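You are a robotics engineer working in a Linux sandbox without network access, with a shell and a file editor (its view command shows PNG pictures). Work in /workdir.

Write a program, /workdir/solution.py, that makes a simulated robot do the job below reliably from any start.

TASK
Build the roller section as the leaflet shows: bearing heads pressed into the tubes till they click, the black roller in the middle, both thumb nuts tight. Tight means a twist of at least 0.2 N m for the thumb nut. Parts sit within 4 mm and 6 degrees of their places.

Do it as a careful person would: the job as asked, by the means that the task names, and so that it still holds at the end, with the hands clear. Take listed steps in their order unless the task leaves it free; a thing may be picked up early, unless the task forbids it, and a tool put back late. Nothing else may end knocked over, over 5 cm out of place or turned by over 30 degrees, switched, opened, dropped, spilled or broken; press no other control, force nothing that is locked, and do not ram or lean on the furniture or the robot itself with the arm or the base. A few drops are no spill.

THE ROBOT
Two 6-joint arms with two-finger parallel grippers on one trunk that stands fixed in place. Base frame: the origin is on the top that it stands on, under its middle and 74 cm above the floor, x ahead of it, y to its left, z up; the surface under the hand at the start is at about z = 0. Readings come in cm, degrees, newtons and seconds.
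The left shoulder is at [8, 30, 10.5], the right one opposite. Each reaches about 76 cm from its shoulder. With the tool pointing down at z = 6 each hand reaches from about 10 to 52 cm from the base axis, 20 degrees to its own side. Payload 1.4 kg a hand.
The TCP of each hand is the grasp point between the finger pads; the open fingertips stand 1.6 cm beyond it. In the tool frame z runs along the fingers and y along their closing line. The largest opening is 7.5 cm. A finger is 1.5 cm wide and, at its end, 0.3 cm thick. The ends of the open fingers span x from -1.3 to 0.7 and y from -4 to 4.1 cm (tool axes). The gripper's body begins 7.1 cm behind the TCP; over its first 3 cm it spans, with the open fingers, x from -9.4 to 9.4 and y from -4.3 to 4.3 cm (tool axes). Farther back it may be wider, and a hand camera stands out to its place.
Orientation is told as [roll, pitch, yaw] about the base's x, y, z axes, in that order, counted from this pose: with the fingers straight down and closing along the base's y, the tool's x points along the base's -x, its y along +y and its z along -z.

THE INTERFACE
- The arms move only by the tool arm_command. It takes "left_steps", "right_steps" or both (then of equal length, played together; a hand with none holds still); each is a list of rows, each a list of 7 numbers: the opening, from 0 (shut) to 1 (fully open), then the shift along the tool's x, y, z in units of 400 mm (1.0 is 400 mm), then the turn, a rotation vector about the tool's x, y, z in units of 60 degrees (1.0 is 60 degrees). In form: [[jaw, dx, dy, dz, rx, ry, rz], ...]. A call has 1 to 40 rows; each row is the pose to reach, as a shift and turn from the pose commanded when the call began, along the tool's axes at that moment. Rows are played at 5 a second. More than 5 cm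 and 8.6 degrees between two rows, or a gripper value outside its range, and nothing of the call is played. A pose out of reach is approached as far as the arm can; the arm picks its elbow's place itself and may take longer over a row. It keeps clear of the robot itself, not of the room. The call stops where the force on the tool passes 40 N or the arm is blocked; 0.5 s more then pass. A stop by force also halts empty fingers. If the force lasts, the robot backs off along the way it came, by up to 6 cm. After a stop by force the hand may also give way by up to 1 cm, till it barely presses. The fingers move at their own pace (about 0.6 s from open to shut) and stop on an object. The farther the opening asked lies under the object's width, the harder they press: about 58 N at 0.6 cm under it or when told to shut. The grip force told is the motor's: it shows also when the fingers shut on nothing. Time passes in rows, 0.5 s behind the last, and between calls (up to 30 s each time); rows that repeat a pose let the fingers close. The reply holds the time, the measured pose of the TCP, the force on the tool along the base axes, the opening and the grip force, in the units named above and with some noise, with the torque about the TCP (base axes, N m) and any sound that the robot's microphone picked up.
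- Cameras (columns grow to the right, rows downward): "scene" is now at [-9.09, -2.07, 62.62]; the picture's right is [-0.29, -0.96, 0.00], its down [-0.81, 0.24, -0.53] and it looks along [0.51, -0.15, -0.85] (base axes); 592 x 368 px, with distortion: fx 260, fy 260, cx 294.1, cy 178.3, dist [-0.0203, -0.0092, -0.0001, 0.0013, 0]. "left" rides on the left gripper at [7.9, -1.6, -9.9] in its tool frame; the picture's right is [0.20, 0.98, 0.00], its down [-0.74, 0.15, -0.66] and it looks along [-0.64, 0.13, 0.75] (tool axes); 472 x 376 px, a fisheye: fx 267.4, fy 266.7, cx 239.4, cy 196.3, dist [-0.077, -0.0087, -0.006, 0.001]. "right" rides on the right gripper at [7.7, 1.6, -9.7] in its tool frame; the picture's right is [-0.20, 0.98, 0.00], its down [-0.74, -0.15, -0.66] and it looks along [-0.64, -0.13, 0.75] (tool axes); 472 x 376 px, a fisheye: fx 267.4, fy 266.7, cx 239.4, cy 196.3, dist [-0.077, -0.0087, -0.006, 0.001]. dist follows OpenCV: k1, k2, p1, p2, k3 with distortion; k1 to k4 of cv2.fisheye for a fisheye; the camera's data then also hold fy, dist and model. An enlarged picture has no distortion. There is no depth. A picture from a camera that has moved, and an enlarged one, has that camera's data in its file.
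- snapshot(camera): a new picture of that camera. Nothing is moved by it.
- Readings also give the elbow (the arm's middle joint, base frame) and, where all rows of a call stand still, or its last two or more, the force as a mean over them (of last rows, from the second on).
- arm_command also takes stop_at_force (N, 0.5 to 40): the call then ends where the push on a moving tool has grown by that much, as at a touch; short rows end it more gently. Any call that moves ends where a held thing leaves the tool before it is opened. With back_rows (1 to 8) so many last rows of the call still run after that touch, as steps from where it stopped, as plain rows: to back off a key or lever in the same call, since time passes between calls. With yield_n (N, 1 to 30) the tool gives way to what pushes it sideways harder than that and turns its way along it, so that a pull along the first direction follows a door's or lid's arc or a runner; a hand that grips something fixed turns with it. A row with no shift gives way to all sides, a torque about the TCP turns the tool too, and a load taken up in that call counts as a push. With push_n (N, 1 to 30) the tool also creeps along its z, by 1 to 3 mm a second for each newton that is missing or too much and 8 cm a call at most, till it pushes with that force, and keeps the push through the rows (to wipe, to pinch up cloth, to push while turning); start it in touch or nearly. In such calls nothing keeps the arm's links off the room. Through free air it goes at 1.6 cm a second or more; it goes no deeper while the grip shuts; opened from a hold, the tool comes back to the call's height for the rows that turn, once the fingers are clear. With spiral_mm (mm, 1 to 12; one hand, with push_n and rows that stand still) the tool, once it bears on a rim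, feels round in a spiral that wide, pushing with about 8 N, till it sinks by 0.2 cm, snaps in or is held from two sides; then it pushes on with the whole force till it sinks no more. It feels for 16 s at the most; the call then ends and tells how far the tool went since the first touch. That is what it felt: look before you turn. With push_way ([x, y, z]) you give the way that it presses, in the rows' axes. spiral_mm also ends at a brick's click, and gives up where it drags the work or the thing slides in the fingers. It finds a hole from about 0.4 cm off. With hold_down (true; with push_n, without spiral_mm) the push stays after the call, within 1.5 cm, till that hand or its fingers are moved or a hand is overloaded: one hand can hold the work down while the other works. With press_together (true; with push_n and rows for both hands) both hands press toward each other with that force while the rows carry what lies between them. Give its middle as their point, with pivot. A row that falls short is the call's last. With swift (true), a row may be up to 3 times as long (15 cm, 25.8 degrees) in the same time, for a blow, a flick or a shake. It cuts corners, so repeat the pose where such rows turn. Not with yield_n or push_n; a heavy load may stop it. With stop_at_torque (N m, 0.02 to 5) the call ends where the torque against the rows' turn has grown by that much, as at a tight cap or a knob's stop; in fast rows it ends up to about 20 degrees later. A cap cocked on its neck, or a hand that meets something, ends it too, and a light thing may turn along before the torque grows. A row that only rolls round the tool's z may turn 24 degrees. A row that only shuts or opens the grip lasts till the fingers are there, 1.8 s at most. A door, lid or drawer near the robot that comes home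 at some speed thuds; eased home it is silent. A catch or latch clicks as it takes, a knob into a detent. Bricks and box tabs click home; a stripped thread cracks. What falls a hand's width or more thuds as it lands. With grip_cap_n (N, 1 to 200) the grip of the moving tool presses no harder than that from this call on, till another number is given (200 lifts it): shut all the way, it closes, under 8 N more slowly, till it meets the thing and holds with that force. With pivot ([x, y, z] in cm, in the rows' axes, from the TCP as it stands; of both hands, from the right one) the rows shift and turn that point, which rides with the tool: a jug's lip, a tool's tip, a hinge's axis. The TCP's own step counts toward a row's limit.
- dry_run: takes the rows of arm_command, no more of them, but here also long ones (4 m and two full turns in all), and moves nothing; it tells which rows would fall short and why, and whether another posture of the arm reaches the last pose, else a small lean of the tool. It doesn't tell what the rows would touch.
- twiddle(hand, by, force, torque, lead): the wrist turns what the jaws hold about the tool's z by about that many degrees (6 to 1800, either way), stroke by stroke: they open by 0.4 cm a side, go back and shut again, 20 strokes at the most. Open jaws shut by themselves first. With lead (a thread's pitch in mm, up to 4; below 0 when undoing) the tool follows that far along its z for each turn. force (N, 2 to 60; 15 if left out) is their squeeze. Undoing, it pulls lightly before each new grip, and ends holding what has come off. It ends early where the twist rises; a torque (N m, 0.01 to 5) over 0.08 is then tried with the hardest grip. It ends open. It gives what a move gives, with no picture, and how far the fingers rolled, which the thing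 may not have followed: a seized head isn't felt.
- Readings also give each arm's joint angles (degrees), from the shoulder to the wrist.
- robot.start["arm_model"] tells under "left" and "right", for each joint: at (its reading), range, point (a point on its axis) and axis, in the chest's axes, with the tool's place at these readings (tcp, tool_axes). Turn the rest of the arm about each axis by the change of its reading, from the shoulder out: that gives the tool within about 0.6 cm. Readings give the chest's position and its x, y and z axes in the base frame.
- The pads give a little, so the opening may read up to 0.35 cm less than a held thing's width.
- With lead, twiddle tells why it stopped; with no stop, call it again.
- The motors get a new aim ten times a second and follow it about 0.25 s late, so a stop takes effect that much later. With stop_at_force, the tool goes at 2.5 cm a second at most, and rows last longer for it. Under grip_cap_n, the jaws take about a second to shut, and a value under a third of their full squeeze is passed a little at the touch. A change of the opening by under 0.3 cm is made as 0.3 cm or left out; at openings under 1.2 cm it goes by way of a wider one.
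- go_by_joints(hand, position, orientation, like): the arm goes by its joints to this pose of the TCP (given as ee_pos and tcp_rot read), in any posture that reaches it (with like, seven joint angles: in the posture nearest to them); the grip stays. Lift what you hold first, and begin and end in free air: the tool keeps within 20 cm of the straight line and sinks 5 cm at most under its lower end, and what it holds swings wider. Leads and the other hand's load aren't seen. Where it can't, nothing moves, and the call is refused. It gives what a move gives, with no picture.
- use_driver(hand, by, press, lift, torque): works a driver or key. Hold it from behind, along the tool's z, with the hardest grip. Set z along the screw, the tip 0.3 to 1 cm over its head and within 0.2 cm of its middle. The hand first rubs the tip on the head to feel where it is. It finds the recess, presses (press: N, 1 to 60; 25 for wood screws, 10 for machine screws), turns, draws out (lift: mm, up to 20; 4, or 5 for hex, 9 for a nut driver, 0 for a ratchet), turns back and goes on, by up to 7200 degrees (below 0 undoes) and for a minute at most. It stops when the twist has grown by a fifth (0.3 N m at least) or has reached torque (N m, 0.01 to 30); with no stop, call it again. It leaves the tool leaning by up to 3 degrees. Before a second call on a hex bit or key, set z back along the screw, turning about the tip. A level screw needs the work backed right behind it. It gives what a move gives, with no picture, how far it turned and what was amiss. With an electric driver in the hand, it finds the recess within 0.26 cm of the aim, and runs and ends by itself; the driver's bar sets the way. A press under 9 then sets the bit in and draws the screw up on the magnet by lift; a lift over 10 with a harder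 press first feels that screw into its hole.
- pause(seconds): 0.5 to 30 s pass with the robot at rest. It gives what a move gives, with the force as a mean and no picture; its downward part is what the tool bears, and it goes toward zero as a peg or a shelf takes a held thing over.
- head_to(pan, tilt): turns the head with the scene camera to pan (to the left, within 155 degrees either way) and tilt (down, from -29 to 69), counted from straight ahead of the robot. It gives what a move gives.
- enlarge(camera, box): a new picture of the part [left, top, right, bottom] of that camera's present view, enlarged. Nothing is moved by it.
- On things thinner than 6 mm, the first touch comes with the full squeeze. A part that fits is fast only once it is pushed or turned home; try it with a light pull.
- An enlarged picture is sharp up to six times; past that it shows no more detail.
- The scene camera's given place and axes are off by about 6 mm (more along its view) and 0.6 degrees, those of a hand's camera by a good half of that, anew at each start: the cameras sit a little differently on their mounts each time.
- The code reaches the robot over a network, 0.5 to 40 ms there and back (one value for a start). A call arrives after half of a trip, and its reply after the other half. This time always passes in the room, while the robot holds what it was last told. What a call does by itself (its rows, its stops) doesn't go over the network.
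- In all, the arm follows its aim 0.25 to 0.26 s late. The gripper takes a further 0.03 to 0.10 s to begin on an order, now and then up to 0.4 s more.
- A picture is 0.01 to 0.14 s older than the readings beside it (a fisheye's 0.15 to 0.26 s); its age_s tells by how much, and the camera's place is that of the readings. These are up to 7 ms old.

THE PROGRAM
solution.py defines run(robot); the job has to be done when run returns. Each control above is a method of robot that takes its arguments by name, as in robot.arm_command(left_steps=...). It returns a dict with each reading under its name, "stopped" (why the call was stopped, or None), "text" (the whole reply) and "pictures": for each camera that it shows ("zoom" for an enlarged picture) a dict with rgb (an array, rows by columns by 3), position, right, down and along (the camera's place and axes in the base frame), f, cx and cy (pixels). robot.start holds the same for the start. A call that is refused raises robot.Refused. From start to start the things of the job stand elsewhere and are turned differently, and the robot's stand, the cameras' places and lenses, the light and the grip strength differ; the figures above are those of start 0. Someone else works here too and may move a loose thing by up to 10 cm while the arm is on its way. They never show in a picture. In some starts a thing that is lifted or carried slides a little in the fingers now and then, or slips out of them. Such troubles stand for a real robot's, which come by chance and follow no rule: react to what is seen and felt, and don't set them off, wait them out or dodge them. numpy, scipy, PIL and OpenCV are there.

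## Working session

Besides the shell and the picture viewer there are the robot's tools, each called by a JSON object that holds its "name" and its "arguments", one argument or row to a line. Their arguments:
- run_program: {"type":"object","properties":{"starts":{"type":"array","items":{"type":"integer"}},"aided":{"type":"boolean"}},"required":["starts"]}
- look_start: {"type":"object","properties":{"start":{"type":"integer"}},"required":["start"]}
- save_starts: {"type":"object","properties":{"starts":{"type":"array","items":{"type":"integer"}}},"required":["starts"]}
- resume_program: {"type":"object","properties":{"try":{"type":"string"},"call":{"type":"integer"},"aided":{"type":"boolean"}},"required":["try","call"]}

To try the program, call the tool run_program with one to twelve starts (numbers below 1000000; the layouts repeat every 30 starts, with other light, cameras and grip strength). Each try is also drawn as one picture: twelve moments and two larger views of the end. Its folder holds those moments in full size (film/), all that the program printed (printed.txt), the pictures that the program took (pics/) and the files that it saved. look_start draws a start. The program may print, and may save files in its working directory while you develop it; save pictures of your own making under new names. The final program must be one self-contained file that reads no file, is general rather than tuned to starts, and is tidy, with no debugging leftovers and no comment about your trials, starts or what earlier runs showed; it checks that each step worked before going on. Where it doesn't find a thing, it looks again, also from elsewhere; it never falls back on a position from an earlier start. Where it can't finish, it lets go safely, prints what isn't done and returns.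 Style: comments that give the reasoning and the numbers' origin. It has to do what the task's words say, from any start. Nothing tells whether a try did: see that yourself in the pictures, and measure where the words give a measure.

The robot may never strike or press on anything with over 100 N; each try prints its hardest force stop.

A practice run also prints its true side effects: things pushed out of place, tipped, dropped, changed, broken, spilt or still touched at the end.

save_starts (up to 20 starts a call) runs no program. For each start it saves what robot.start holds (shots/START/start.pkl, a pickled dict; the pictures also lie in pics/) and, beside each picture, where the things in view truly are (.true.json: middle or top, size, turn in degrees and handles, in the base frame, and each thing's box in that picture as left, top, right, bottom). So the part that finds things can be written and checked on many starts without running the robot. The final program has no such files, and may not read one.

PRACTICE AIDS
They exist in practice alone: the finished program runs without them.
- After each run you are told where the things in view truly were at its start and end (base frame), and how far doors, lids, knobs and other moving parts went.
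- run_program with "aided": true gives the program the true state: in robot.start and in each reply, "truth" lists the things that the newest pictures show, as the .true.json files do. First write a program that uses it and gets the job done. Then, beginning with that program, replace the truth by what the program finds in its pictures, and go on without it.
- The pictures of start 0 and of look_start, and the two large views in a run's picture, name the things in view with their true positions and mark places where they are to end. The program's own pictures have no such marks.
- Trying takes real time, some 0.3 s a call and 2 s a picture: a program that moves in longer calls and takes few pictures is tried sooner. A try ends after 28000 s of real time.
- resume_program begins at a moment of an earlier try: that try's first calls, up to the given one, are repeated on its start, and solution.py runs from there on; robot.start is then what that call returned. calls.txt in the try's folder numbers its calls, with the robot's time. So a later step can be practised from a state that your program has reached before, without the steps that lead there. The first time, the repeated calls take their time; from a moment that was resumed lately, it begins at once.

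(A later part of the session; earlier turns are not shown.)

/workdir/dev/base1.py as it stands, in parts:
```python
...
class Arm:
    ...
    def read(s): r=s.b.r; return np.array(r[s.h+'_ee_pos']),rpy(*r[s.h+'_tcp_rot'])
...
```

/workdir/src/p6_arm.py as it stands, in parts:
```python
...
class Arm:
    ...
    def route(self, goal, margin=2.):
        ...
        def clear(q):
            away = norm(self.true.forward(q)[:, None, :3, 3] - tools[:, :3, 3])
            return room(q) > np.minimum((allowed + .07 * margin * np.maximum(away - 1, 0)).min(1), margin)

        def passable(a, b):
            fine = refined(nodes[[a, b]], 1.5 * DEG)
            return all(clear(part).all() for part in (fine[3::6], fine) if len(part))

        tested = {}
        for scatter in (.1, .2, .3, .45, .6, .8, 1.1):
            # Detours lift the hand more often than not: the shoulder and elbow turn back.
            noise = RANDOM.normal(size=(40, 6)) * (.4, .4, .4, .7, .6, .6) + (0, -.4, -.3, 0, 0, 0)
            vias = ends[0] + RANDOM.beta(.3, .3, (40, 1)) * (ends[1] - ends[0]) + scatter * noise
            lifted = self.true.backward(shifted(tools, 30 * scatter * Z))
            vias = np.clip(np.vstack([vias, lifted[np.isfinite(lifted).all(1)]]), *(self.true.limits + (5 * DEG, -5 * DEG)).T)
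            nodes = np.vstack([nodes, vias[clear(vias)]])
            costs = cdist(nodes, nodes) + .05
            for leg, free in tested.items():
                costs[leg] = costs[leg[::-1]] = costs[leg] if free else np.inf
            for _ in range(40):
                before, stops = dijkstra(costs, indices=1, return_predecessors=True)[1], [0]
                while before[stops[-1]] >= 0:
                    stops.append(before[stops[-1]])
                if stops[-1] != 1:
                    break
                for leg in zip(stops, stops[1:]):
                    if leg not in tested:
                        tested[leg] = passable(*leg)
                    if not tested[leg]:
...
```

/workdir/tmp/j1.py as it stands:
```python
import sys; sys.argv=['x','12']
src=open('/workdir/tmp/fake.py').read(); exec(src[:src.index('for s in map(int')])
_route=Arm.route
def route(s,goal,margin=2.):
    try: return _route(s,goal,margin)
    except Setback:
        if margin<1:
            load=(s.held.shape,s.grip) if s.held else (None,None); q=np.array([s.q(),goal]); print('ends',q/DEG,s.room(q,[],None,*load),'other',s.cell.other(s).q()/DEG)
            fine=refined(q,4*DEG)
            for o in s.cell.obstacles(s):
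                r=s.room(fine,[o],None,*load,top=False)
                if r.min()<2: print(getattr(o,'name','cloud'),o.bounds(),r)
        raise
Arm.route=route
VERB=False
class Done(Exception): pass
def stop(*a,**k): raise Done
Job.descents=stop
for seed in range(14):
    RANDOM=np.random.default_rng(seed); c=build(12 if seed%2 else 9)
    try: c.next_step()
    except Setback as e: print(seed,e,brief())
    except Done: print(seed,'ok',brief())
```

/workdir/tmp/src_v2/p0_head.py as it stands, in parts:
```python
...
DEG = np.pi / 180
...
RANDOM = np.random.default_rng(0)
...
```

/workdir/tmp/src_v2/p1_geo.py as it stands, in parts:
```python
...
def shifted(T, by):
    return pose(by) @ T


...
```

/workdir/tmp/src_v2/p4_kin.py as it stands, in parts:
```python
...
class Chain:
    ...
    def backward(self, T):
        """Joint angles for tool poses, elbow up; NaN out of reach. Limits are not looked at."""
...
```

```bash
cd /workdir; cat src/p9*.py
```

```text
# ---------------------------------------------------------------- the job

ROLLER_HEIGHT = NOTCH_FLOOR + AXLE_RADIUS
GUIDE_TOP = WALL_TOP + 2 * GUIDE_HALF[0]
NUT_DROP = .6       # a nut slips this far over its stud's tip before the thread takes
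# The leaflet's steps: each part with its seat in the frame. The roller farthest from the robot comes first.
STEPS = ([(name, shapes[2], pose((x * NOTCH_PITCH, 0, ROLLER_HEIGHT), 90 * DEG * X)) for name, shapes, x in (
             ('the first steel roller', STEEL, 1), ('the black roller', BLACK, 0), ('the second steel roller', STEEL, -1))]
         + [(f'the {name} guide', GUIDE, pose(side * STUD * Y + (GUIDE_TOP - GUIDE_HALF[0]) * Z, 90 * DEG * Y))
            for name, side in (('first', 1), ('second', -1))]
         + [(f'the {name} thumb nut', NUT, pose(side * STUD + GUIDE_TOP * Z)) for name, side in (('first', 1), ('second', -1))])
PRESSING_HAND = Shape([rod(2.6, (0, 6)), rod(4, (6, 12)), rod(7, (12, 30))], pitch=9)    # room kept over a tube
STUD_ROOM = Shape([rod(.9, (WALL_TOP, STUD_TOP + .3), at=side * STUD[:2]) for side in (1, -1)], pitch=9)
# Where a part does not go in at once, places round the first aim are tried, as far apart as a bevel catches.
AROUND = pose(np.vstack([np.zeros((2, 3)), .2 * circle(4), .35 * circle(6)]))
TIGHT = .4          # N m; twice what is asked, since friction blurs the twist that is felt by about 0.1
STROKE_STEP, STROKE_OPENING = 4 * DEG, 4.6


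def heads_in(tube):
    return (STEEL if tube.shape in STEEL else BLACK).index(tube.shape)


def off_upright(weight):
    return lambda arm, q, tools: weight * angle(tools[:, :3, 2], -Z)


class Job(Hands):

    def __init__(self, robot):
        super().__init__(robot)
        self.done = 0

    # Putting a part into its seat, which is a pose in the frame of another thing, the base.

    def see_seat(self, arm, base, seat, points):
        """Where a hand's camera has a seat. One picture shows it and the held part, so the arm's errors drop out."""
        around = carry(base.T @ seat, points[:, None] + 2.6 * circle(8)).reshape(-1, 3)
        fixed = base is self.frame
        view = self.close_up(arm, np.vstack([arm.held.skin(), around]) if arm.held else around, 6 if fixed else .8)
        if arm.held:
            self.check_grip(arm, view)
        sight = self.sight(view, base, spread(.15, .3) if fixed else spread(.4, 1))
        if not sight.clear:
            raise Setback(f'the {base.name} is not where it should be')
        return (sight.T if fixed else nearest_turn(sight.T, base.T)) @ seat

    def line_up(self, arm, base, seat, points, height):
        """Bring some points of the held part to a height over their places; returns the seat's pose."""
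        for _ in range(3):
            T = self.see_seat(arm, base, seat, points)
            T = T if arm.held.shape is GUIDE else nearest_turn(T, arm.held.T)
            tool = shifted(T, height * Z) @ inverse(arm.grip)
            far = norm(gap(tool, arm.tool())[:3]) > .6
            if far:
                arm.slide(shifted(tool, .2 * Z), .1)
            arm.settle(tool, carry(arm.grip, points))
            if not far:
                break
        return T

    def descents(self, arm, base, seats, points, above, below):
        """Lower the held part toward one seat after the other, and tell each time how high its points stay."""
        for seat in seats:
            T = self.line_up(arm, base, seat, points, above)
            arm.slide(shifted(T, below * Z) @ inverse(arm.grip), .06)
            if below < 0:       # it is meant to touch: the joints' friction alone could hold it up by 0.4 cm
                arm.push(-4 * Z)
            self.check_grip(arm)
            note('  descent', arm.held.name, (carry(arm.held.T, points) - carry(T, points)).ravel(), self.reply[arm.hand + '_contact_force'])
            yield (carry(arm.held.T, points) - carry(T, points))[:, 2].max()
            arm.slide(shifted(T, (above + .4) * Z) @ inverse(arm.grip), .1)

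    def insert(self, arm, seats, points, above, below):
        """Lower the held part till it is down; on an edge it would stay more than 1 cm higher."""
        if not any(height < max(below, 0) + .6 for height in self.descents(arm, self.frame, seats, points, above, below)):
            raise Setback(f'the {arm.held.name} does not go into its place')

    # Bearing heads.

    def head_goal(self, mouth, in_the_way):
        def wrist_load(arm, q, tools):      # the wrist is soft: a push should pass close by its joints
            return norm(arm.true.torques(q, Z, 30 * Z)[:, 3:])

        return Goal(mouth @ KINDS[HEAD].turns, [self.right], PLUG + .9, wrist_load, in_the_way)

    def plan_press(self, tube):
        """Where the left hand is to stand a tube, open end up, so that the right one can press a head into it."""
        upright = pose((TUBE_END + AXLE_TOP) * Z) @ FLIPS[1:] if heads_in(tube) else pose(TUBE_END * Z) @ FLIPS
        plans = []
        for spot in self.spots(4, (40, 32), 6):
            mouth = pose(spot + upright[0, :3, 3] + TUBE_END * Z)
            stand = Goal(shifted(upright, spot)[:, None] @ tube.kind.turns, [self.left], 2,
                         in_the_way=[Thing(PRESSING_HAND, mouth)])
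            costs, poses = self.rate(self.left, tube, stand)
            best = costs.argmin()
            if np.isfinite(costs[best]):
                q = self.left.true.backward(poses[best] @ tube.kind.grasps.poses[best])
                press = self.head_goal(mouth, [Thing(tube.shape, poses[best]),
                                               Cloud(self.left.true.balls(q, 2 * TUBE_RADIUS) + (0, 0, 0, .5))])
                plans.append((costs[best] + self.rate(self.right, tube, press, KINDS[HEAD].grasps)[0].min(), stand, press))
        if not any(np.isfinite(plan[0]) for plan in plans):
            raise Setback('there is no room to press')
        note('plans', np.array([plan[0] for plan in plans]))
        return min(plans, key=lambda plan: plan[0] + self.setbacks * RANDOM.random())[1:]

    def press_head(self, tube):
        left, right = self.arms
        self.in_stock(HEAD)
        stand, press = self.plan_press(tube)
        self.fetch(tube, stand, pick=False)
        head = self.handiest(HEAD, press)
        self.fetch(head, press)
        self.fetch(tube, stand)
        self.fetch(head, press)         # it was put aside if the tube needed both hands
        self.lower(left, stand)
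        left.busy = True
        left.push(-3 * Z, left.grip[:3, 3])
        end = FLIPS[int(tube.T[2, 2] < 0)] @ pose(TUBE_END * Z)
        self.hover(right, self.head_goal(tube.T @ end, self.body(left)))
        # The plug's tapered end goes in freely; its last 0.4 cm need the push.
        if not any(height < .7 and self.click_home(right)
                   for height in self.descents(right, tube, end @ AROUND[:6], -PLUG * Z[None], PLUG + .3, .2)):
            raise Setback('the bearing head does not click home')
        self.things.remove(head)
        tube.T = tube.T @ end @ pose(-TUBE_END * Z)
        tube.shape = (STEEL if tube.shape in STEEL else BLACK)[heads_in(tube) + 1]
        left.grip = inverse(left.tool()) @ tube.T
        self.let_go(right, tube)
        left.busy = False
        right.park()
        left.draw_off(2 * Z, .15)
        self.check_grip(left)
        checkpoint(self, 'pressed')

    def click_home(self, arm):
        """Push harder by steps till the click is heard, at about 22 N; the robot stops by itself at 40 N."""
        self.heard = ''
        for force in (10, 18, 24, 29, 33, 37):
            stop = arm.push(-force * Z, arm.grip[:3, 3])
            note('  push', force, arm.held.T[:3, 3], self.reply[arm.hand + '_contact_force'], self.heard)
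            if 'snap' in self.heard or stop:
                break
        return 'snap' in self.heard

    # Each of the next three leaves a part in its seat, still held, and returns the arm.

    def lay_roller(self, shape, seat):
        roller = max(self.in_stock(*(STEEL if shape in STEEL else BLACK)[::-1]),
                     key=lambda tube: (heads_in(tube), -tube.T[0, 3]))
        while heads_in(roller) < 2:
            self.press_head(roller)
        goal = Goal((self.frame.T @ seat @ FLIPS)[:, None] @ roller.kind.turns, self.arms, 2.8, off_upright(2),
                    [Thing(STUD_ROOM, self.frame.T)])
        arm = self.fetch(roller, goal)
        seat = inverse(self.frame.T) @ self.hover(arm, goal)
        # The hubs, of radius 1.2, have 0.2 cm of play between the walls; they stay over them while it is lined up.
        self.insert(arm, seat @ pose(np.outer((0, 0, .15, -.15, .3, -.3), Z)), np.outer((-WALL_IN, WALL_IN), Z),
                    WALL_TOP + 1.2 + .25 - ROLLER_HEIGHT, -.3)
        return arm

    def lay_guide(self, shape, seat):
        stud = STUD * np.sign(seat[1, 3] * STUD[1])

        def off_stud(arm, q, tools):        # held at the stud's hole, that hole is steered best
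            return .3 * norm(tools[:, :2, 3] - carry(self.frame.T, stud[None])[0, :2])

        goal = Goal((self.frame.T @ seat @ FLIPS)[:, None] @ KINDS[shape].turns, self.arms, LIFT + .4, off_stud)
        arm = self.fetch(self.handiest(shape, goal), goal)
        seat = inverse(self.frame.T) @ self.hover(arm, goal)
        hole, pin = carry(inverse(seat), np.array([stud, stud * (-1, 1, 1)]) + WALL_TOP * Z)
        self.insert(arm, AROUND @ seat, np.array([hole, hole, hole, pin]), STUD_TOP - WALL_TOP + .3, PIN_TOP - WALL_TOP + .5)
        # On its stud it can only swing; a degree is 0.13 cm at the pin.
        swings = pose(stud) @ spin(Z, np.array([0, 0, 1.5, -1.5, 3, -3]) * DEG) @ pose(-stud)
        self.insert(arm, swings @ seat, np.array([hole, pin]), PIN_TOP - WALL_TOP + .3, -.3)
        return arm

    def lay_nut(self, shape, seat):
        """Its small drop is felt, not seen: a first touch beside the hole tells how high the stud's tip is."""
        seat = shifted(seat, (STUD_TOP - NUT_DROP - GUIDE_TOP) * Z)
        goal = Goal(self.frame.T @ seat @ KINDS[shape].turns, self.arms, NUT_DROP + 1.2, off_upright(6))
        arm = self.fetch(self.handiest(shape, goal), goal)
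        self.hover(arm, goal)
        # A touch toward one of the fingers cannot turn the nut between them.
        beside = pose(.6 * unit((inverse(self.frame.T) @ arm.tool())[:3, 1] * (X + Y)))
        face, tip = arm.grip[None, :3, 3], STUD_TOP - .2        # the arm's height is true to about 0.2 cm
        for attempt, _ in enumerate(self.descents(arm, self.frame, [beside, *AROUND] @ seat, np.zeros((1, 3)), NUT_DROP + .3, -.3)):
            height = carry(arm.tool(), face)[0, 2]
            note('  touch', height, true_error(arm.held))
            tip = max(tip, height)
            if attempt and .6 * NUT_DROP < tip - height < 2 * NUT_DROP:       # lower still, it has missed the stud
                return arm
        raise Setback('the thumb nut does not go over its stud')

    # Tightening.

    def plan_strokes(self, nut, T, arms):
        """The arm and the tool poses of the longest clockwise stroke about a nut's seat.

        The fingers stand beside the wrist's axis, so all joints take part. Far out, the hand has to lean.
        """
        plans = []
        for arm in arms:
            for lean in range(-30, 31, 5):
                # The fingertips stay 0.9 cm over the guide and reach the knurl all along the nut's way.
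                hold = pose(1.25 * Z, (180 - lean) * DEG * Y) @ pose(-1.25 * Z)
                tools = T @ spin(-Z, np.arange(0, 4 * np.pi, STROKE_STEP)) @ hold
                q = arm.true.backward(tools)
                good = np.minimum(arm.true.slack(q), arm.true.slack(arm.true.backward(backed(tools, 3)))) > 4 * DEG
                good[1:] &= np.abs(np.diff(q, axis=0)).max(1) < 2 * STROKE_STEP
                good[good] = arm.room(q[good], self.surroundings(nut), STROKE_OPENING) > .3
                run = max(np.split(np.arange(len(good)), np.flatnonzero(~good)), key=len)[1:]
                plans.append((len(run) * STROKE_STEP - 3 * abs(lean) * DEG if len(run) > 8 else -np.inf, arm, tools[run]))
        merit, arm, tools = max(plans, key=lambda plan: plan[0])
        if np.isinf(merit):
            raise Setback('no hand can turn the thumb nut')
        note('strokes', arm.hand, len(tools) * STROKE_STEP / DEG, angle(tools[0, :3, 2], -Z) / DEG, T[:3, 3])
        return arm, tools

    def stroke(self, arm, path, drags):
        """Turn the held nut along a path till it is tight; `drags` gathers the twists felt while it runs free.

        The twist is the wrist's spring times its lag. On the guide it grows by only 0.013 N m a degree, so
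        steps of 32 degrees, and of 8 once it grows, do not overshoot much.
        """
        at, twist = 0, TIGHT / 2
        while at < len(path) - 1 and twist < TIGHT:
            to = at + (2 if twist > TIGHT / 4 else 8)
            arm.follow(path[at:to + 1], force=-1.5 * Z)     # a light push lets the thread take
            felt = STIFFNESS[5] * (arm.aim[5] - arm.motors[5])
            at, twist = to, felt - np.median(drags)
            note('   twist', at, felt, twist, (arm.tool()[:3, 3] - arm.true.forward(path[min(at, len(path) - 1)])[:3, 3]))
            if twist < TIGHT / 4:
                drags.append(felt)
        return min(at, len(path) - 1), twist >= TIGHT

    def tighten(self, nut, seat):
        """Screw a nut down, stroke by stroke, till two grips in a row find it tight."""
        arm, tools = self.plan_strokes(nut, self.frame.T @ seat, self.arms)
        self.free(arm)
        arm.opening = STROKE_OPENING
        self.move(arm, backed(tools[len(tools) // 2], 3))
        T = self.see_seat(arm, self.frame, seat, np.zeros((1, 3)))
        tools = self.plan_strokes(nut, T, [arm])[1]
        self.move(arm, backed(tools[0], 3))
        arm.slide(backed(tools[0], .3), .15)
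        # The way back is a little higher, since a fast hand sags.
        path, way_back = arm.true.backward(tools), arm.true.backward(backed(tools, .3))
        drags, turned, tight = [STIFFNESS[5] * FRICTION[5] + .05] * 3, 0, 0
        while tight < 2:
            if turned > 2 * np.pi * 13:     # it needs 7 turns at most, at a pitch of 0.1 cm
                raise Setback('the thumb nut does not get tight')
            arm.settle(tools[0], within=.15, tries=2, upright=1)
            arm.jaws(0)
            if abs(arm.width() + PAD_GIVE - 2 * NUT_RADIUS) > .4:
                raise Setback('the fingers missed the thumb nut')
            at, stopped = self.stroke(arm, path, drags)
            turned, tight = turned + at * STROKE_STEP, tight + 1 if stopped else 0
            note('  stroke', turned / DEG, tight, np.median(drags), true_error(nut, self.frame.T @ seat), true_error(self.frame))
            arm.relax()
            arm.jaws(STROKE_OPENING)
            arm.follow(np.vstack([arm.q(), way_back[at::-1]]), 1.6)
        arm.draw_off(-STAND_OFF * arm.tool()[:3, 2])
        nut.T = T
        if self.locate(self.close_up(arm, nut.skin(), 3), nut, spread(.3, 2)) and nut.T[2, 3] > T[2, 3] + .45:
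            raise Setback('the thumb nut has jammed above the guide')

    # The whole.

    def seated(self, shape, seat):
        """The part that sits in a seat, if any; one that rests on an edge is 1.4 cm too high or more."""
        ends = carry(self.frame.T @ seat, shape.ends)
        return next((part for part in self.all_of(shape) if not self.holder(part)
                     and cdist(ends, carry(part.T, shape.ends)).min(1).max() < 1.2), None)

    def next_step(self):
        _, shape, seat = STEPS[self.done]
        part = self.seated(shape, seat)
        if not part:
            arm = {GUIDE: self.lay_guide, NUT: self.lay_nut}.get(shape, self.lay_roller)(shape, seat)
            part = arm.held
            self.let_go(arm, part)
            if not (self.locate(self.close_up(arm, part.skin(), 2), part, spread(.3, 2)) and self.seated(shape, seat)):
                raise Setback(f'the {part.name} has not stayed in its place')
        if shape is NUT:
            checkpoint(self, 'nut on')
            self.tighten(part, seat)
        self.done += 1
        self.things.remove(part)
        self.frame.shape = Assembly([(FRAME, pose())] + [step[1:] for step in STEPS[:self.done]])
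        checkpoint(self, f'done {self.done}')

    def build(self):
        """Each step, and each new try at one, begins with a fresh look at everything."""
        while self.done < len(STEPS) and self.setbacks < 10:
            try:
                if self.setbacks:
                    self.withdraw()
                self.take_stock()
                for arm in self.arms:
                    if not arm.calibrated:
                        self.calibrate(arm)
                        checkpoint(self, 'calibrated')
                self.next_step()
                self.setbacks = 0
            except Setback as setback:
                print(f'{STEPS[self.done][0]}: {setback}')
                note('SETBACK', setback)
                self.setbacks += 1

    def wind_up(self):
        """Put down what is held, and take the hands away."""
        for attempt in range(4):
            try:
                if attempt or self.setbacks:
                    self.withdraw()
                for arm in self.arms:
                    if arm.held and attempt > 1:        # no good place is in reach: set it down where it is
                        arm.draw_off(-(arm.held.skin()[:, 2].min() - BOARD_TOP / 2) * Z)
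                        self.let_go(arm, arm.held)
                    self.free(arm)
                return self.survey()
            except Setback as setback:
                print(f'clearing up: {setback}')
        return None


def run(robot):
    job = Job(robot)
    job.build()
    view = job.wind_up()
    if job.done < len(STEPS):
        print('Not done:', ', '.join(step[0] for step in STEPS[job.done:]))
    elif view is None or np.isinf(job.drift(view, job.frame)):
        print('All steps were done, but the last look does not confirm the result.')
    else:
        print('The roller section is built.')
```

```bash
cd /workdir; cat src/p0*.py src/p1*.py src/p4*.py src/p5b*.py; cat dev/x0.py dev/dbg.py tmp/fake.py
```

```text
"""Build the roller section with two arms.

Lengths are in cm, angles in radians, forces in N. A pose is a 4 x 4 matrix in the base frame.
"""
import copy

import cv2
import numpy as np
from scipy.optimize import least_squares
from scipy.sparse.csgraph import dijkstra
from scipy.spatial.distance import cdist
from scipy.spatial.transform import Rotation

DEG = np.pi / 180
X, Y, Z = np.eye(3)
RANDOM = np.random.default_rng(0)


class Setback(Exception):
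    """A step did not go as planned; it is tried anew from what is seen then."""


# ---------------------------------------------------------------- poses

def pose(place=(0, 0, 0), turn=(0, 0, 0)):
    """Poses from places and rotation vectors; both may be arrays of them."""
    place, turn = np.broadcast_arrays(np.asarray(place, float), np.asarray(turn, float))
    out = np.zeros(place.shape[:-1] + (4, 4))
    out[..., :3, :3] = Rotation.from_rotvec(turn.reshape(-1, 3).copy()).as_matrix().reshape(turn.shape + (3,))
    out[..., :3, 3] = place
    out[..., 3, 3] = 1
    return out


def spin(axis, angles):
    return pose(turn=np.multiply.outer(angles, axis))


def inverse(T):
    return np.linalg.inv(T)


def carry(T, points):
    """Points (n x 3) given in the frame T, in the outer frame; T may be an array of poses."""
    return points @ np.swapaxes(T[..., :3, :3], -1, -2) + T[..., None, :3, 3]


def rotvec(R):
    return Rotation.from_matrix(R.reshape(-1, 3, 3)).as_rotvec().reshape(R.shape[:-2] + (3,))


def nudged(T, step):
    """T shifted by step[:3] and turned about its own origin by step[3:], in the outer axes."""
    out = pose(turn=step[..., 3:]) @ T
    out[..., :3, 3] = T[..., :3, 3] + step[..., :3]
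    return out


def gap(T, base):
    """The step that nudges base to T."""
    turn = rotvec(T[..., :3, :3] @ np.swapaxes(base[..., :3, :3], -1, -2))
    return np.concatenate([T[..., :3, 3] - base[..., :3, 3], turn], -1)


def shifted(T, by):
    return pose(by) @ T


def norm(v):
    return np.sqrt(np.einsum('...i,...i', v, v))


def unit(v):
    return v / (norm(v)[..., None] + 1e-12)


def angle(a, b):
    return np.arccos(np.clip(np.sum(unit(a) * unit(b), -1), -1, 1))


def pointed(T, direction):
    """T turned the shortest way so that its z axis lies along direction."""
    axis = np.cross(T[:3, 2], direction) + 1e-9 * T[:3, 0]
    return nudged(T, np.r_[0, 0, 0, unit(axis) * angle(T[:3, 2], direction)])


def nearest_turn(T, like):
    """T turned about its own z axis so that it is most like another pose."""
    return shifted(pointed(like, T[:3, 2]), T[:3, 3] - like[:3, 3])


def spread(shift, degrees, axes=None):
    """Covariance of a pose from its standard deviations, along the axes of the pose `axes` if given."""
    cov = np.diag(np.r_[np.broadcast_to(shift, 3), np.broadcast_to(degrees, 3) * DEG] ** 2)
    both = np.kron(np.eye(2), np.eye(3) if axes is None else axes[:3, :3])
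    return both @ cov @ both.T


def slopes(function, at, step=1e-4):
    """Jacobian by differences; the derivatives run along the last axis."""
    base = function(at)
    return np.stack([(function(at + step * e) - base) / step for e in np.eye(len(at))], -1)


# ---------------------------------------------------------------- an arm's geometry

JOINTS = [0, 1, 3, 4, 5, 6]     # the third of the seven readings is no joint
STRETCHED = np.array([0, 0, 90, 0, 90, 0]) * DEG    # readings with the upper arm upright and all else level
AXES = np.array([Z, Y, Y, Y, Z, X])
LEVEL_TOOL = spin(Y, 90 * DEG)
OPEN = 7.5


def finger_balls():
    """Balls (x, y, z, radius) that fill one finger, y counted from its pad; a wedge that widens toward -x."""
    balls = []
    for z in (1.44, .9, .3, -.3, -1., -1.7, -2.6, -3.6, -4.7, -5.8, -6.8):
        radius = np.interp(z, (-6.8, -1.6, 1.4), (1.35, .33, .16))
        back = np.interp(z, (-6.8, -3.8, -1.6, 0, 1.4), (-9.4, -4.6, -2.3, -1.2, -.65))
        count = int(np.ceil((.7 - back) / max(2 * radius, .55)))
        balls += [(x, radius, z, radius) for x in np.linspace(back + radius, .7 - radius, count)]
    return np.array(balls)


FINGER = finger_balls()
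PALM = np.array([(x, y, -8.4, 1.4) for x in np.linspace(-8.2, -.4, 4) for y in np.linspace(-3.1, 3.1, 4)]
                + [(-4.4, 0, -12, 3.3), (-4.4, 0, -15.5, 3.6), (-8, 0, -11.5, 2.)])


class Chain:
    """Closed-form kinematics of an arm: a waist, three parallel hinges, a side swing and a roll."""

    def __init__(self, start, hand):
        model = start['arm_model'][hand]
        points = np.vstack([np.array(model['point'])[JOINTS], model['tcp']]) + start['chest position']
        axes = unit(np.array(model['axis'])[JOINTS])
        for i, change in enumerate(STRETCHED - np.array(model['at'])[JOINTS] * DEG):
            turn = spin(axes[i], change)
            points[i + 1:] = carry(turn, points[i + 1:] - points[i]) + points[i]
            axes[i + 1:] = carry(turn, axes[i + 1:])
        # The arms mirror each other, so some joints count the other way.
        self.signs = np.sign(np.sum(axes * AXES, 1))
        self.limits = np.sort((np.array(model['range'])[JOINTS] * DEG - STRETCHED[:, None]) * self.signs[:, None])
        self.foot = pose(points[0] * (X + Y))
        wrist = np.array([points[4, 0], points[0, 1], points[3, 2]])
        self.links = np.diff([self.foot[:3, 3], *points[1:4], wrist, points[6]], axis=0) * (X + Z)
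        tool = self.tool_reading(start, hand)
        self.mount = inverse(tool) @ camera_pose(start['pictures'][hand])
        eye = self.mount[:3, 3]
        self.stalk = np.array([(*(eye - 1.2 * self.mount[:3, 2]), 1.7)]
                              + [(*p, .9) for p in between(eye - 2 * Z, (-2, 0, -13), 2.)])

    @staticmethod
    def tool_reading(reply, hand):
        T = pose(reply[hand + '_ee_pos'])
        T[:3, :3] = Rotation.from_euler('xyz', reply[hand + '_tcp_rot'], degrees=True).as_matrix() * (-1, 1, -1)
        return T

    def frames(self, q):
        """The frames behind the six joints, and the tool's."""
        T, out = self.foot, []
        for i, (link, axis) in enumerate(zip([0 * Z, *self.links[:4], 0 * Z], AXES)):
            T = T @ pose(link, np.multiply.outer(q[..., i], axis))
            out.append(T)
        return out + [T @ pose(self.links[4]) @ LEVEL_TOOL]

    def forward(self, q):
        return self.frames(q)[-1]

    def backward(self, T):
        """Joint angles for tool poses, elbow up; NaN out of reach. Limits are not looked at."""
        T = inverse(self.foot) @ T
        R = T[..., :3, :3] @ LEVEL_TOOL[:3, :3].T
        wrist = T[..., :3, 3] - R @ self.links[4]
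        waist = np.arctan2(wrist[..., 1], wrist[..., 0])
        M = spin(Z, -waist)[..., :3, :3] @ R
        pitch = np.arctan2(-M[..., 2, 0], M[..., 0, 0])
        # In the arm's plane, as complex numbers x - iz, a turn about y is a multiplication.
        shoulder, upper, fore, last = self.links[:4] @ (1, 0, -1j)
        goal = norm(wrist[..., :2]) - 1j * wrist[..., 2] - last * np.exp(1j * pitch) - shoulder
        cosine = (abs(goal) ** 2 - abs(upper) ** 2 - abs(fore) ** 2) / (2 * abs(upper * fore))
        elbow = np.where(abs(cosine) < .995, np.arccos(np.clip(cosine, -1, 1)), np.nan) - np.angle(fore / upper)
        lean = np.angle(goal * np.conj(upper + fore * np.exp(1j * elbow)))
        return np.stack([waist, lean, elbow, pitch - lean - elbow, np.arcsin(np.clip(M[..., 1, 0], -1, 1)),
                         np.arctan2(-M[..., 1, 2], M[..., 1, 1])], -1)

    def slack(self, q):
        """The angle left to the nearest joint limit; negative beyond one."""
        return np.nan_to_num(np.minimum(q - self.limits[:, 0], self.limits[:, 1] - q).min(-1), nan=-9)

    def torques(self, q, point, force, twist=0 * Z):
        """Joint torques (N m) that make the hand exert a twist (N m), and a force at a point of the tool frame."""
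        frames = self.frames(q)
        at = carry(frames[6], np.array([point], float))[..., 0, :]
        return np.stack([np.sum(T[..., :3, :3] @ axis * (np.cross((at - T[..., :3, 3]) / 100, force) + twist), -1)
                         for T, axis in zip(frames, AXES)], -1)

    def hand_balls(self, width):
        finger = FINGER + (0, width / 2, 0, 0)
        return np.vstack([finger, finger * (1, -1, 1, 1), PALM, self.stalk])

    def balls(self, q, width):
        """Balls (x, y, z, radius) that fill the fingers, the palm and the links, in that order."""
        frames = self.frames(q)
        parts = [(frames[6], self.hand_balls(width)),
                 (frames[3], np.array([(0, 0, 0, 4.3), (4, 0, 1, 4), (7.4, 0, 4, 3.8), (7.4, 0, 7, 3.8)])),
                 (frames[2], np.array([(0, 0, 0, 5)] + [(x, 0, 5.5, 4.2) for x in range(3, 23, 4)])),
                 (frames[1], np.array([(0, 0, z, 4.8) for z in range(20, -4, -4)]))]
        return np.concatenate([np.concatenate([carry(T, b[:, :3]), np.broadcast_to(b[:, 3:], q.shape[:-1] + (len(b), 1))], -1)
                               for T, b in parts], -2)


# ---------------------------------------------------------------- the loose parts and how to hold them

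class Grasps:
    """Tool poses in a thing's frame, with the thing's width there and how poor a hold each gives."""

    def __init__(self, poses, widths, costs):
        self.poses, self.widths, self.costs = np.array(poses), np.array(widths), np.array(costs)

    def only(self, keep):
        return Grasps(self.poses[keep], self.widths[keep], self.costs[keep])


def grasps_on(shape, seats, tilts):
    """Grasps across the z axis at seats (z, width, roll, cost), where no other step of the shape is in the way.

    Tilt 0 comes from +z; a positive tilt lowers the camera's side. A narrow thing may be held nearer to the
    fingertips, which are 1.6 cm beyond the TCP; these have to pass the axis of a round one.
    """
    rows, depths = [], np.array([0, .35, .7, 1, 1.3] + [1.6, 2] * (not shape.round.any()))
    for z, width, roll, cost in seats:
        finger = FINGER + (0, width / 2 + .03, 0, 0)
        balls = np.vstack([finger, finger * (1, -1, 1, 1), PALM + (0, 0, 0, .5)])
        for tilt in tilts:
            poses = spin(Z, roll * DEG) @ pose(z * Z, (180 - tilt) * DEG * Y) @ pose(np.outer(-depths, Z))
            free = (shape.distance(carry(poses @ pose(.25 * Z), balls[:, :3])) > balls[:, 3]).all(1)
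            rows += [(poses[i], width, cost + .8 * depths[i] ** 2) for i in np.flatnonzero(free)[:1 if width > 4.8 else None]]
    return Grasps(*zip(*rows))


class Kind:
    """A sort of loose part: its weight, the ways it may lie, its turns onto itself about z, and its grasps.

    `rests` are the ways in which it may be put down on the bare top, each with a cost if it could roll.
    """

    def __init__(self, name, shape, weight, ways, rests, seats, tilts, turn_step=15):
        self.name, self.weight, self.ways, self.rests = name, weight, ways, rests
        self.turns = spin(Z, np.arange(0, 360, turn_step) * DEG)
        self.grasps = grasps_on(shape, seats, tilts)
        self.doubt = spread((.7, .7, .6), 3 if shape.size > 10 else 11)     # of a match in the survey


ALL_ROUND = np.arange(-170, 181, 10)
ACROSS = ALL_ROUND[np.abs(np.abs(ALL_ROUND) - 90) <= 40]
FLIPS = spin(X, np.array([0, np.pi]))
HEAD_WEIGHT = .3
KINDS = {
    HEAD: Kind('bearing head', HEAD, HEAD_WEIGHT, attitudes((0, 35, 77, 132, 180), 30),
               [([pose()], 0), (attitudes((77,), 90), 8)],
               [(1.75, 2 * AXLE_RADIUS, 0, 0), (FLANGE / 2, 5, 0, 1), (-.8, 4.48, 0, 1)], ALL_ROUND),
    NUT: Kind('thumb nut', NUT, .1, attitudes(range(0, 181, 30), 30),
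              [([pose()], 0), (attitudes((90,), 90), 8)], [(1.25, 2 * NUT_RADIUS, 0, 0)], ALL_ROUND),
    GUIDE: Kind('side guide', GUIDE, 1., attitudes((90,), 3, 180, (0, 90)), [(attitudes((90,), 45, 180), 0)],
                [(z, width, roll, (z / 5) ** 2) for z in (-6, -3.75, -2, 0, 2, 3.75, 6)
                 for width, roll in ((1.8, 0), (2.4, 90))], ACROSS, 180)}
for name, shapes, weight in (('steel tube', STEEL, 2.9), ('black tube', BLACK, 1.5)):
    for heads, shape in enumerate(shapes):
        KINDS[shape] = Kind(name, shape, weight + heads * HEAD_WEIGHT, attitudes((90, 0), 5, 360 if heads == 1 else 180),
                            [(attitudes((90,), 90), 6)],
                            [(z, 2 * TUBE_RADIUS, 0, (z / 3.5) ** 2) for z in np.arange(-4.5, 5, 1.5)], ACROSS)


# ---- development only
import pickle as _pk, time as _tm, traceback as _tb
np.set_printoptions(precision=2,suppress=True,linewidth=220)
_out=open('out.txt','w'); _S={'t':0,'n':0,'truth':None,'p':0}; _LOG=[]; _VIEWS=[]; _FITS=[]
def note(*a):
    _out.write(f"[{_S['n']}|{_S['t']:.0f}] "+' '.join(f'{x:.2f}' if isinstance(x,(float,np.floating)) else str(x) for x in a)+'\n'); _out.flush()
class _Proxy:
    def __init__(s,robot): s._r=robot; s.start=robot.start; s.Refused=robot.Refused; _LOG.append(('start',{},_strip(robot.start))); _S['truth']=robot.start.get('truth')
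    def __getattr__(s,name):
        def f(**k):
            _S['n']+=1
            try: r=getattr(s._r,name)(**k)
            except s.Refused as e:
                note('REFUSED',name,str(e)[:300]); _LOG.append((name,k,{'refused':str(e)})); raise
            _S['t']=r.get('time_s',_S['t']); _S['truth']=r.get('truth',_S['truth']); _LOG.append((name,k,_strip(r)))
            ex=[l for l in r['text'].split('\n') if l and not l.startswith(('left_','right_','time_s','chest','head pan')) and 'joints allow a turn' not in l]
            _S['p']+=len(r.get('pictures') or {})
            if name not in('snapshot','enlarge') and ex and not (len(ex)==1 and len(ex[0])<0): note('  >',name,' / '.join(ex)[:400])
            return r
        return f
def _strip(r): return {k:({c:{a:(b.shape if a=='rgb' else b) for a,b in p.items()} for c,p in v.items()} if k=='pictures' else v) for k,v in r.items()}
_vi=View.__init__
def _vinit(s,picture,T,balls=np.zeros((0,4))):
    _vi(s,picture,T,balls); s.id=len(_VIEWS); p=dict(picture)
    if 'position' not in p: cv2.imwrite(f'survey{s.id}.png',p['rgb'][...,::-1]); p['rgb']=f'survey{s.id}.png'
    else: p['rgb']=_S['p']
    _VIEWS.append((p,T,balls.astype(np.float32)))
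View.__init__=_vinit
for _k,_l in (('STEEL',STEEL),('BLACK',BLACK)):
    for _i,_s in enumerate(_l): _s.key=f'{_k}[{_i}]'
for _k in ('FRAME','HEAD','GUIDE','NUT','BOARD','BLOCK','LEAFLET','LEAFLET_FOOT'): globals()[_k].key=_k
def true_of(thing,T=None):
    m=carry(thing.T if T is None else T,thing.shape.middle[None])[0]; n={'steel tube':'steel','black tube':'rubber'}.get(thing.kind.name,thing.kind.name) if thing.kind else 'roller frame'
    c=[t for t in _S['truth'] or [] if n in t['name'] and 'centre' in t]
    return (min(c,key=lambda t:norm(np.array(t['centre'])-m)),m) if c else (None,m)
def true_error(thing,T=None):
    t,m=true_of(thing,T)
    return '' if t is None else f"err{(m-t['centre']).round(2)} t{t['tilt']}"
class _P(_pk.Pickler):
    def persistent_id(s,o):
        if isinstance(o,Shape) and hasattr(o,'key'): return o.key
        if isinstance(o,_Proxy): return 'robot'
def checkpoint(job,label=''):
    r=job.reply; job.reply={k:v for k,v in r.items() if k!='pictures'}; note('CHECKPOINT',label)
    with open(f"ck{_S['n']}.pkl",'wb') as f: _P(f).dump(job)
    job.reply=r
def restore(robot,blob):
    import io,base64,zlib
    class U(_pk.Unpickler):
        def persistent_load(s,k): return robot if k=='robot' else eval(k)
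        def find_class(s,m,n): return globals()[n] if isinstance(globals().get(n),type) and not m.startswith(('numpy','scipy')) else super().find_class(m,n)
    return U(io.BytesIO(zlib.decompress(base64.b64decode(blob)))).load()
import sys as _sys,types as _ty
_m=_sys.modules['_sol']=_ty.ModuleType('_sol')
for _k,_v in list(globals().items()):
    if isinstance(_v,type) and _v.__module__==globals().get('__name__','builtins'): _v.__module__='_sol'; setattr(_m,_k,_v)
def _name(shape):
    if isinstance(shape,Assembly): return f'ASM({len(shape.parts)-1})'
    return getattr(shape,'key',None) or next((k for k,v in globals().items() if v is shape),None)
_fit=fit
def fit(view,shape,guess,cov,others=(),search=True):
    s=_fit(view,shape,guess,cov,others,search)
    if isinstance(_VIEWS[view.id][0]['rgb'],int): _FITS.append(dict(view=view.id,n=_S['n'],shape=_name(shape),guess=guess,cov=cov,others=[(_name(o.shape),o.T) for o in others],T=s.T,edges=s.edges,colour=s.colour,count=s.count,search=search))
    return s
_EXTRA={'follow':[]}
_follow=Arm.follow
def _f(s,path,pace=1.,force=0*Z):
    w0=s.way.copy(); _follow(s,path,pace,force); q=s.q()
    _EXTRA['follow'].append(dict(n=_S['n'],hand=s.hand,q0=path[0],goal=path[-1],q=q,way=s.way.copy(),way0=w0,burden=s.burden(q),load=s.load(q),lag=s.aim-s.motors,trim=s.trim.copy(),pace=pace,force=force,sure=s.aim_sure,
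        held=s.held.name if s.held else '',miss=gap(s.true.forward(q),s.true.forward(path[-1])),last=path[-1]-refined(path)[-4:][0],by=_sys._getframe(1).f_code.co_name))
Arm.follow=_f
RESUME=globals().get('RESUME')
_run=run
def run(robot):
    t=_tm.time()
    try: _run(_Proxy(robot))
    except BaseException: note(_tb.format_exc()); print(_tb.format_exc()[-600:])
    finally:
        note('real',_tm.time()-t,'cpu',_tm.process_time()); _pk.dump(dict(log=_LOG,views=_VIEWS,fits=_FITS,extra=_EXTRA),open('dbg.pkl','wb'))
exec(open('/workdir/tmp/w.py').read())
import traceback
VERB=len(sys.argv)==2; LOG=[]
_note=note
def note(*a):
    if a[0] in('pick','hover','hand over','plans','strokes'): LOG.append(a)
    if VERB and 'settle' not in str(a[0]) and 'sight' not in str(a[0]): _note(f'[{F.t:.0f}]',*a)
def true_error(*a): return ''
def checkpoint(*a): pass
class Fake:
    Refused=KeyError
    def __init__(s,start):
        s.start=start; s.r=dict(start,stopped=None,text=''); s.t=0; s.n=0
    def put(s,a,q):
        T=a.read.forward(q); s.r=dict(s.r); s.r[a.hand+'_ee_pos']=T[:3,3]; s.r[a.hand+'_tcp_rot']=Rotation.from_matrix(T[:3,:3]*(-1,1,-1)).as_euler('xyz',degrees=True); s.r['heard']=''
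    def arm_command(s,left_steps=None,right_steps=None,**k):
        a=c.left if left_steps else c.right; rows=np.array(left_steps or right_steps); s.t+=.5+.2*len(rows); s.n+=1
        T=a.read.forward(a.aim)@pose(rows[-1,1:4]*40,rows[-1,4:]*60*DEG); q=a.read.backward(T); q=q-a.load(q)/STIFFNESS
        if not s.pushing: s.put(a,q)
        w=rows[-1,0]*OPEN; s.r[a.hand+'_grip_width']=w if w>0 else s.w[a.hand]-.15
        if s.pushing: s.r=dict(s.r,heard='snap')
        return s.r
    pushing=False; w={}
    def go_by_joints(s,**k): return s.r
    def pause(s,seconds): s.t+=1; return s.r
FRICTION*=0; LOAD_FRICTION*=0; SAG*=0; PLAY[:]=1e-7
_take=Hands.take
def take(s,arm,thing,grasp,width): F.w[arm.hand]=width; _take(s,arm,thing,grasp,width)
Hands.take=take
_push=Arm.push
def push(s,*a,**k):
    F.pushing=True; r=_push(s,*a,**k); F.pushing=False; return r
Arm.push=push
Cell.sight=lambda s,view,thing,cov: Sight(thing.T,cov,1,1,99)
def lay_nut(s,shape,seat):
    seat = shifted(seat, (STUD_TOP - NUT_DROP - GUIDE_TOP) * Z)
    goal = Goal(s.frame.T @ seat @ KINDS[shape].turns, s.arms, NUT_DROP + 1.2, off_upright(6))
    arm = s.fetch(s.handiest(shape, goal), goal); s.hover(arm, goal); LOG.append(('pick',arm.hand,'deg',0,angle(arm.tool()[:3,2],-Z)/DEG))
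    next(s.descents(arm, s.frame, [seat], np.zeros((1, 3)), NUT_DROP + .3, -0.)); return arm
Job.lay_nut=lay_nut
def stroke(s,arm,path,drags):
    arm.follow(path[:3]); s.held=None; return 2,True
Job.stroke=stroke
_ps=Job.plan_strokes
def ps(s,nut,T,arms):
    for a in arms: F.w[a.hand]=2.62
    return _ps(s,nut,T,arms)
Job.plan_strokes=ps
def look(s,arm,box=None): F.t+=1; return 1
Cell.look=look
def build(s):
    global c,F
    F=Fake(pickle.load(open(f'/workdir/shots/{s}/start.pkl','rb'))); c=Job(F); th=[]
    for a in c.arms: a.true.foot=nudged(a.read.foot,np.array([.5,0,0,0,-1*DEG,0]))
    for t in truth(s):
        if 'size' not in t: continue
        sh,T=tpose(t)
        if sh is None or any(x.shape is sh and norm(x.T[:3,3]-T[:3,3])<1 for x in th): continue
        if t['tilt']>5 and sh in(HEAD,NUT,GUIDE):
            m=np.array(t['centre']); ax=Z if sh is not GUIDE or t['tilt']<45 else None
            axis=spin(Z,RANDOM.uniform(0,6.3))[:3,0] if sh is not GUIDE else T[:3,2] if t['tilt']>45 else T[:3,1]
            T=pose(m)@spin(axis,t['tilt']*DEG)@pose(-m)@T
        th.append(Thing(sh,T))
    c.frame=[t for t in th if t.shape is FRAME][0]
    if c.frame.T[:3,0]@(1,-.3,0)<0: c.frame.T=c.frame.T@spin(Z,np.pi)
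    B=[t for t in th if t.shape is BLACK[0]][0].T[:3,3]*(1,1,0); o=B-(29.9,14,0)
    th=[t for t in th if t.shape is not BOARD]+[Thing(BOARD,pose(o+(37.3,19.8,0))),Thing(BOARD,pose(o+(37.5,-35.5,0))),Thing(BLOCK,pose(o+(43,28,1.2))),Thing(LEAFLET,pose(o+(54.8,-8,0),LEAFLET_LEAN*DEG*Y))]
    c.things=th; c.missing=[]; c.leaflet=th.pop(); [c.note_cradle(t) for t in th if t.shape in(STEEL[0],BLACK[0])]
    inv=pickle.load(open('/workdir/tmp/inv0.pkl','rb')); c.clutter=[Cloud(b+np.r_[o,0]) for b in inv['clutter']]
    g=np.array([(x,y,0,9.) for x in range(8,50,2) for y in range(-40,40,2)]); c.bare=g
    for a in c.arms: F.put(a,np.array([105*a.side,15,-5,62,0,0])*DEG); a.aim=np.array([105*a.side,15,-5,62,0,0])*DEG
    c.call('pause',seconds=1); return c
def brief():
    o=[]
    for a in LOG:
        if a[0]=='strokes': o.append(f'@{a[1][0].upper()}{a[2]:.0f}/{a[3]:.0f}'); continue
        o.append('|' if a[0]=='plans' else f"{dict(pick='^',hover='v').get(a[0],'>>')}{a[1][0].upper()}{a[2].split()[-1][0]}{a[4] if a[0]=='pick' else a[3]:.0f}")
    LOG.clear(); return ' '.join(o)
for s in map(int,sys.argv[1:]):
    c=build(s); t=time.time()
    try:
        while c.done<7:
            c.next_step(); LOG.append(('plans',))
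            for a in c.arms: a.park()
        e='ok'
    except Setback as x: e='SETBACK '+str(x)
    except Exception: e=traceback.format_exc()[-900:]
    print(s,e,f'sim {F.t:.0f} cpu {time.time()-t:.0f}',brief(),flush=True)
```

```bash
cd /workdir; python - <<'E'
p='src/p6_arm.py'; s=open(p).read()
old=s[s.index("        tested = {}\n"):s.index("            nodes = np.vstack([nodes, vias[clear(vias)]])")]
new='''        # The plain detour is to rise from both ends and swing the waist at that height.
        risen = self.true.backward(shifted(tools, np.outer((3, 7, 12, 20), Z)[:, None]))
        swung = np.dstack([risen[:, ::-1, :1], risen[..., 1:]])
        tested = {}
        for scatter in (0, .1, .2, .3, .45, .6, .8, 1.1):
            # Random ones lift the hand more often than not: the shoulder and elbow turn back.
            noise = RANDOM.normal(size=(40, 6)) * (.4, .4, .4, .7, .6, .6) + (0, -.4, -.3, 0, 0, 0)
            vias = ends[0] + RANDOM.beta(.3, .3, (40, 1)) * (ends[1] - ends[0]) + scatter * noise
            vias = vias if scatter else np.vstack([*risen, *swung])
            vias = np.clip(vias[np.isfinite(vias).all(1)], *(self.true.limits + (5 * DEG, -5 * DEG)).T)
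'''
s=s.replace(old,new)
s=s.replace("            for _ in range(40):\n                before, stops","            for _ in range(80):\n                before, stops")
open(p,'w').write(s)
E
head -30 tmp/w.py; export OMP_NUM_THREADS=1; time python tmp/j1.py 2>&1 | cut -c1-200
```

```text
import sys,pickle,json,time,glob
for f in sorted(glob.glob('/workdir/src/p[0-9]*.py')): exec(compile(open(f).read(),f,'exec'))
src=open('/workdir/tmp/v.py').read(); exec(src[src.index('np.set_print'):])
def note(*a): print(*[f'{x:.2f}' if isinstance(x,(float,np.floating)) else x for x in a])
class Run:
    def __init__(s,name):
        s.dir=glob.glob(f'/workdir/runs/{name}*')[0] if not glob.glob(f'/workdir/runs/{name}') else f'/workdir/runs/{name}'; d=pickle.load(open(s.dir+'/dbg.pkl','rb')); s.__dict__.update(d); s.start=int(s.dir.split('start')[1].split('_')[0])
    def picture(s,i):
        p=dict(s.views[i][0]); n=p['rgb']
        f=s.dir+'/'+n if isinstance(n,str) else sorted((f for f in glob.glob(f'{s.dir}/pics/*.png') if '/000_' not in f),key=lambda f:int(f.split('/')[-1].split('_')[0]))[n-1]
        p['rgb']=cv2.imread(f)[...,::-1].copy(); return p
    def view(s,i): return View(s.picture(i),*s.views[i][1:])
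    def start_reply(s):
        r=dict(s.log[0][2]); r['pictures']={c:dict(p,rgb=np.zeros(p['rgb'],np.uint8)) for c,p in r['pictures'].items()}; return r
    def cell(s):
        class R: start=s.start_reply(); Refused=KeyError
        return Cell(R)
    def shape(s,n): return eval(n)
    def show(s,f,size=450,**k):
        v=s.view(f['view']); return overlay(v,[(s.shape(f['shape']),f['T'])],others=[O(s.shape(n),T) for n,T in f['others'] if n],size=size,label=f"{f['n']} {f['shape']} {f['edges']:.2f} {f['colour']:.2f} {f['count']}",**k)
def tiles_of(d,first=0,n=8):
    fs=sorted(glob.glob(d+'/pics/*_zoom.png'),key=lambda f:int(f.split('/')[-1].split('_')[0]))[first:first+n]
    return [dict(json.load(open(f[:-3]+'json')),rgb=cv2.imread(f)[...,::-1].copy()) for f in fs]
def surveys(names):
    for name in names:
        d=f'/workdir/runs/{name}'; t=tiles_of(d); R=Run(name); yield R.start,View(stitched(t),camera_pose(t[0]),R.views[0][2])
SURVEYS=['013_start0','013_start2','013_start8','013_start14','013_start17','013_start18','012_start13']

def ASM(n): return Assembly([(FRAME,pose())]+[st[1:] for st in STEPS[:n]])
import re
0 ok | ^Rh1 ^Lt1 vLt2 vRh2
1 ok | ^Rh1 ^Lt1 vLt2 vRh1
2 ok | ^Rh1 ^Lt1 vLt2 vRh2
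3 ok | ^Rh1 ^Lt1 vLt2 vRh1
4 ok | ^Rh1 ^Lt1 vLt2 vRh2
5 ok | ^Rh1 ^Lt1 vLt2 vRh1
6 ok | ^Rh1 ^Lt1 vLt2 vRh2
7 ok | ^Rh1 ^Lt1 vLt2 vRh1
8 ok | ^Rh1 ^Lt1 vLt2 vRh2
9 ok | ^Rh1 ^Lt1 vLt2 vRh1
10 ok | ^Rh1 ^Lt1 vLt2 vRh2
11 ok | ^Rh1 ^Lt1 vLt2 vRh1
12 ok | ^Rh1 ^Lt1 vLt2 vRh2
13 ok | ^Rh1 ^Lt1 vLt2 vRh1
real	1m12.906s
user	1m11.473s
sys	0m0.225s
```

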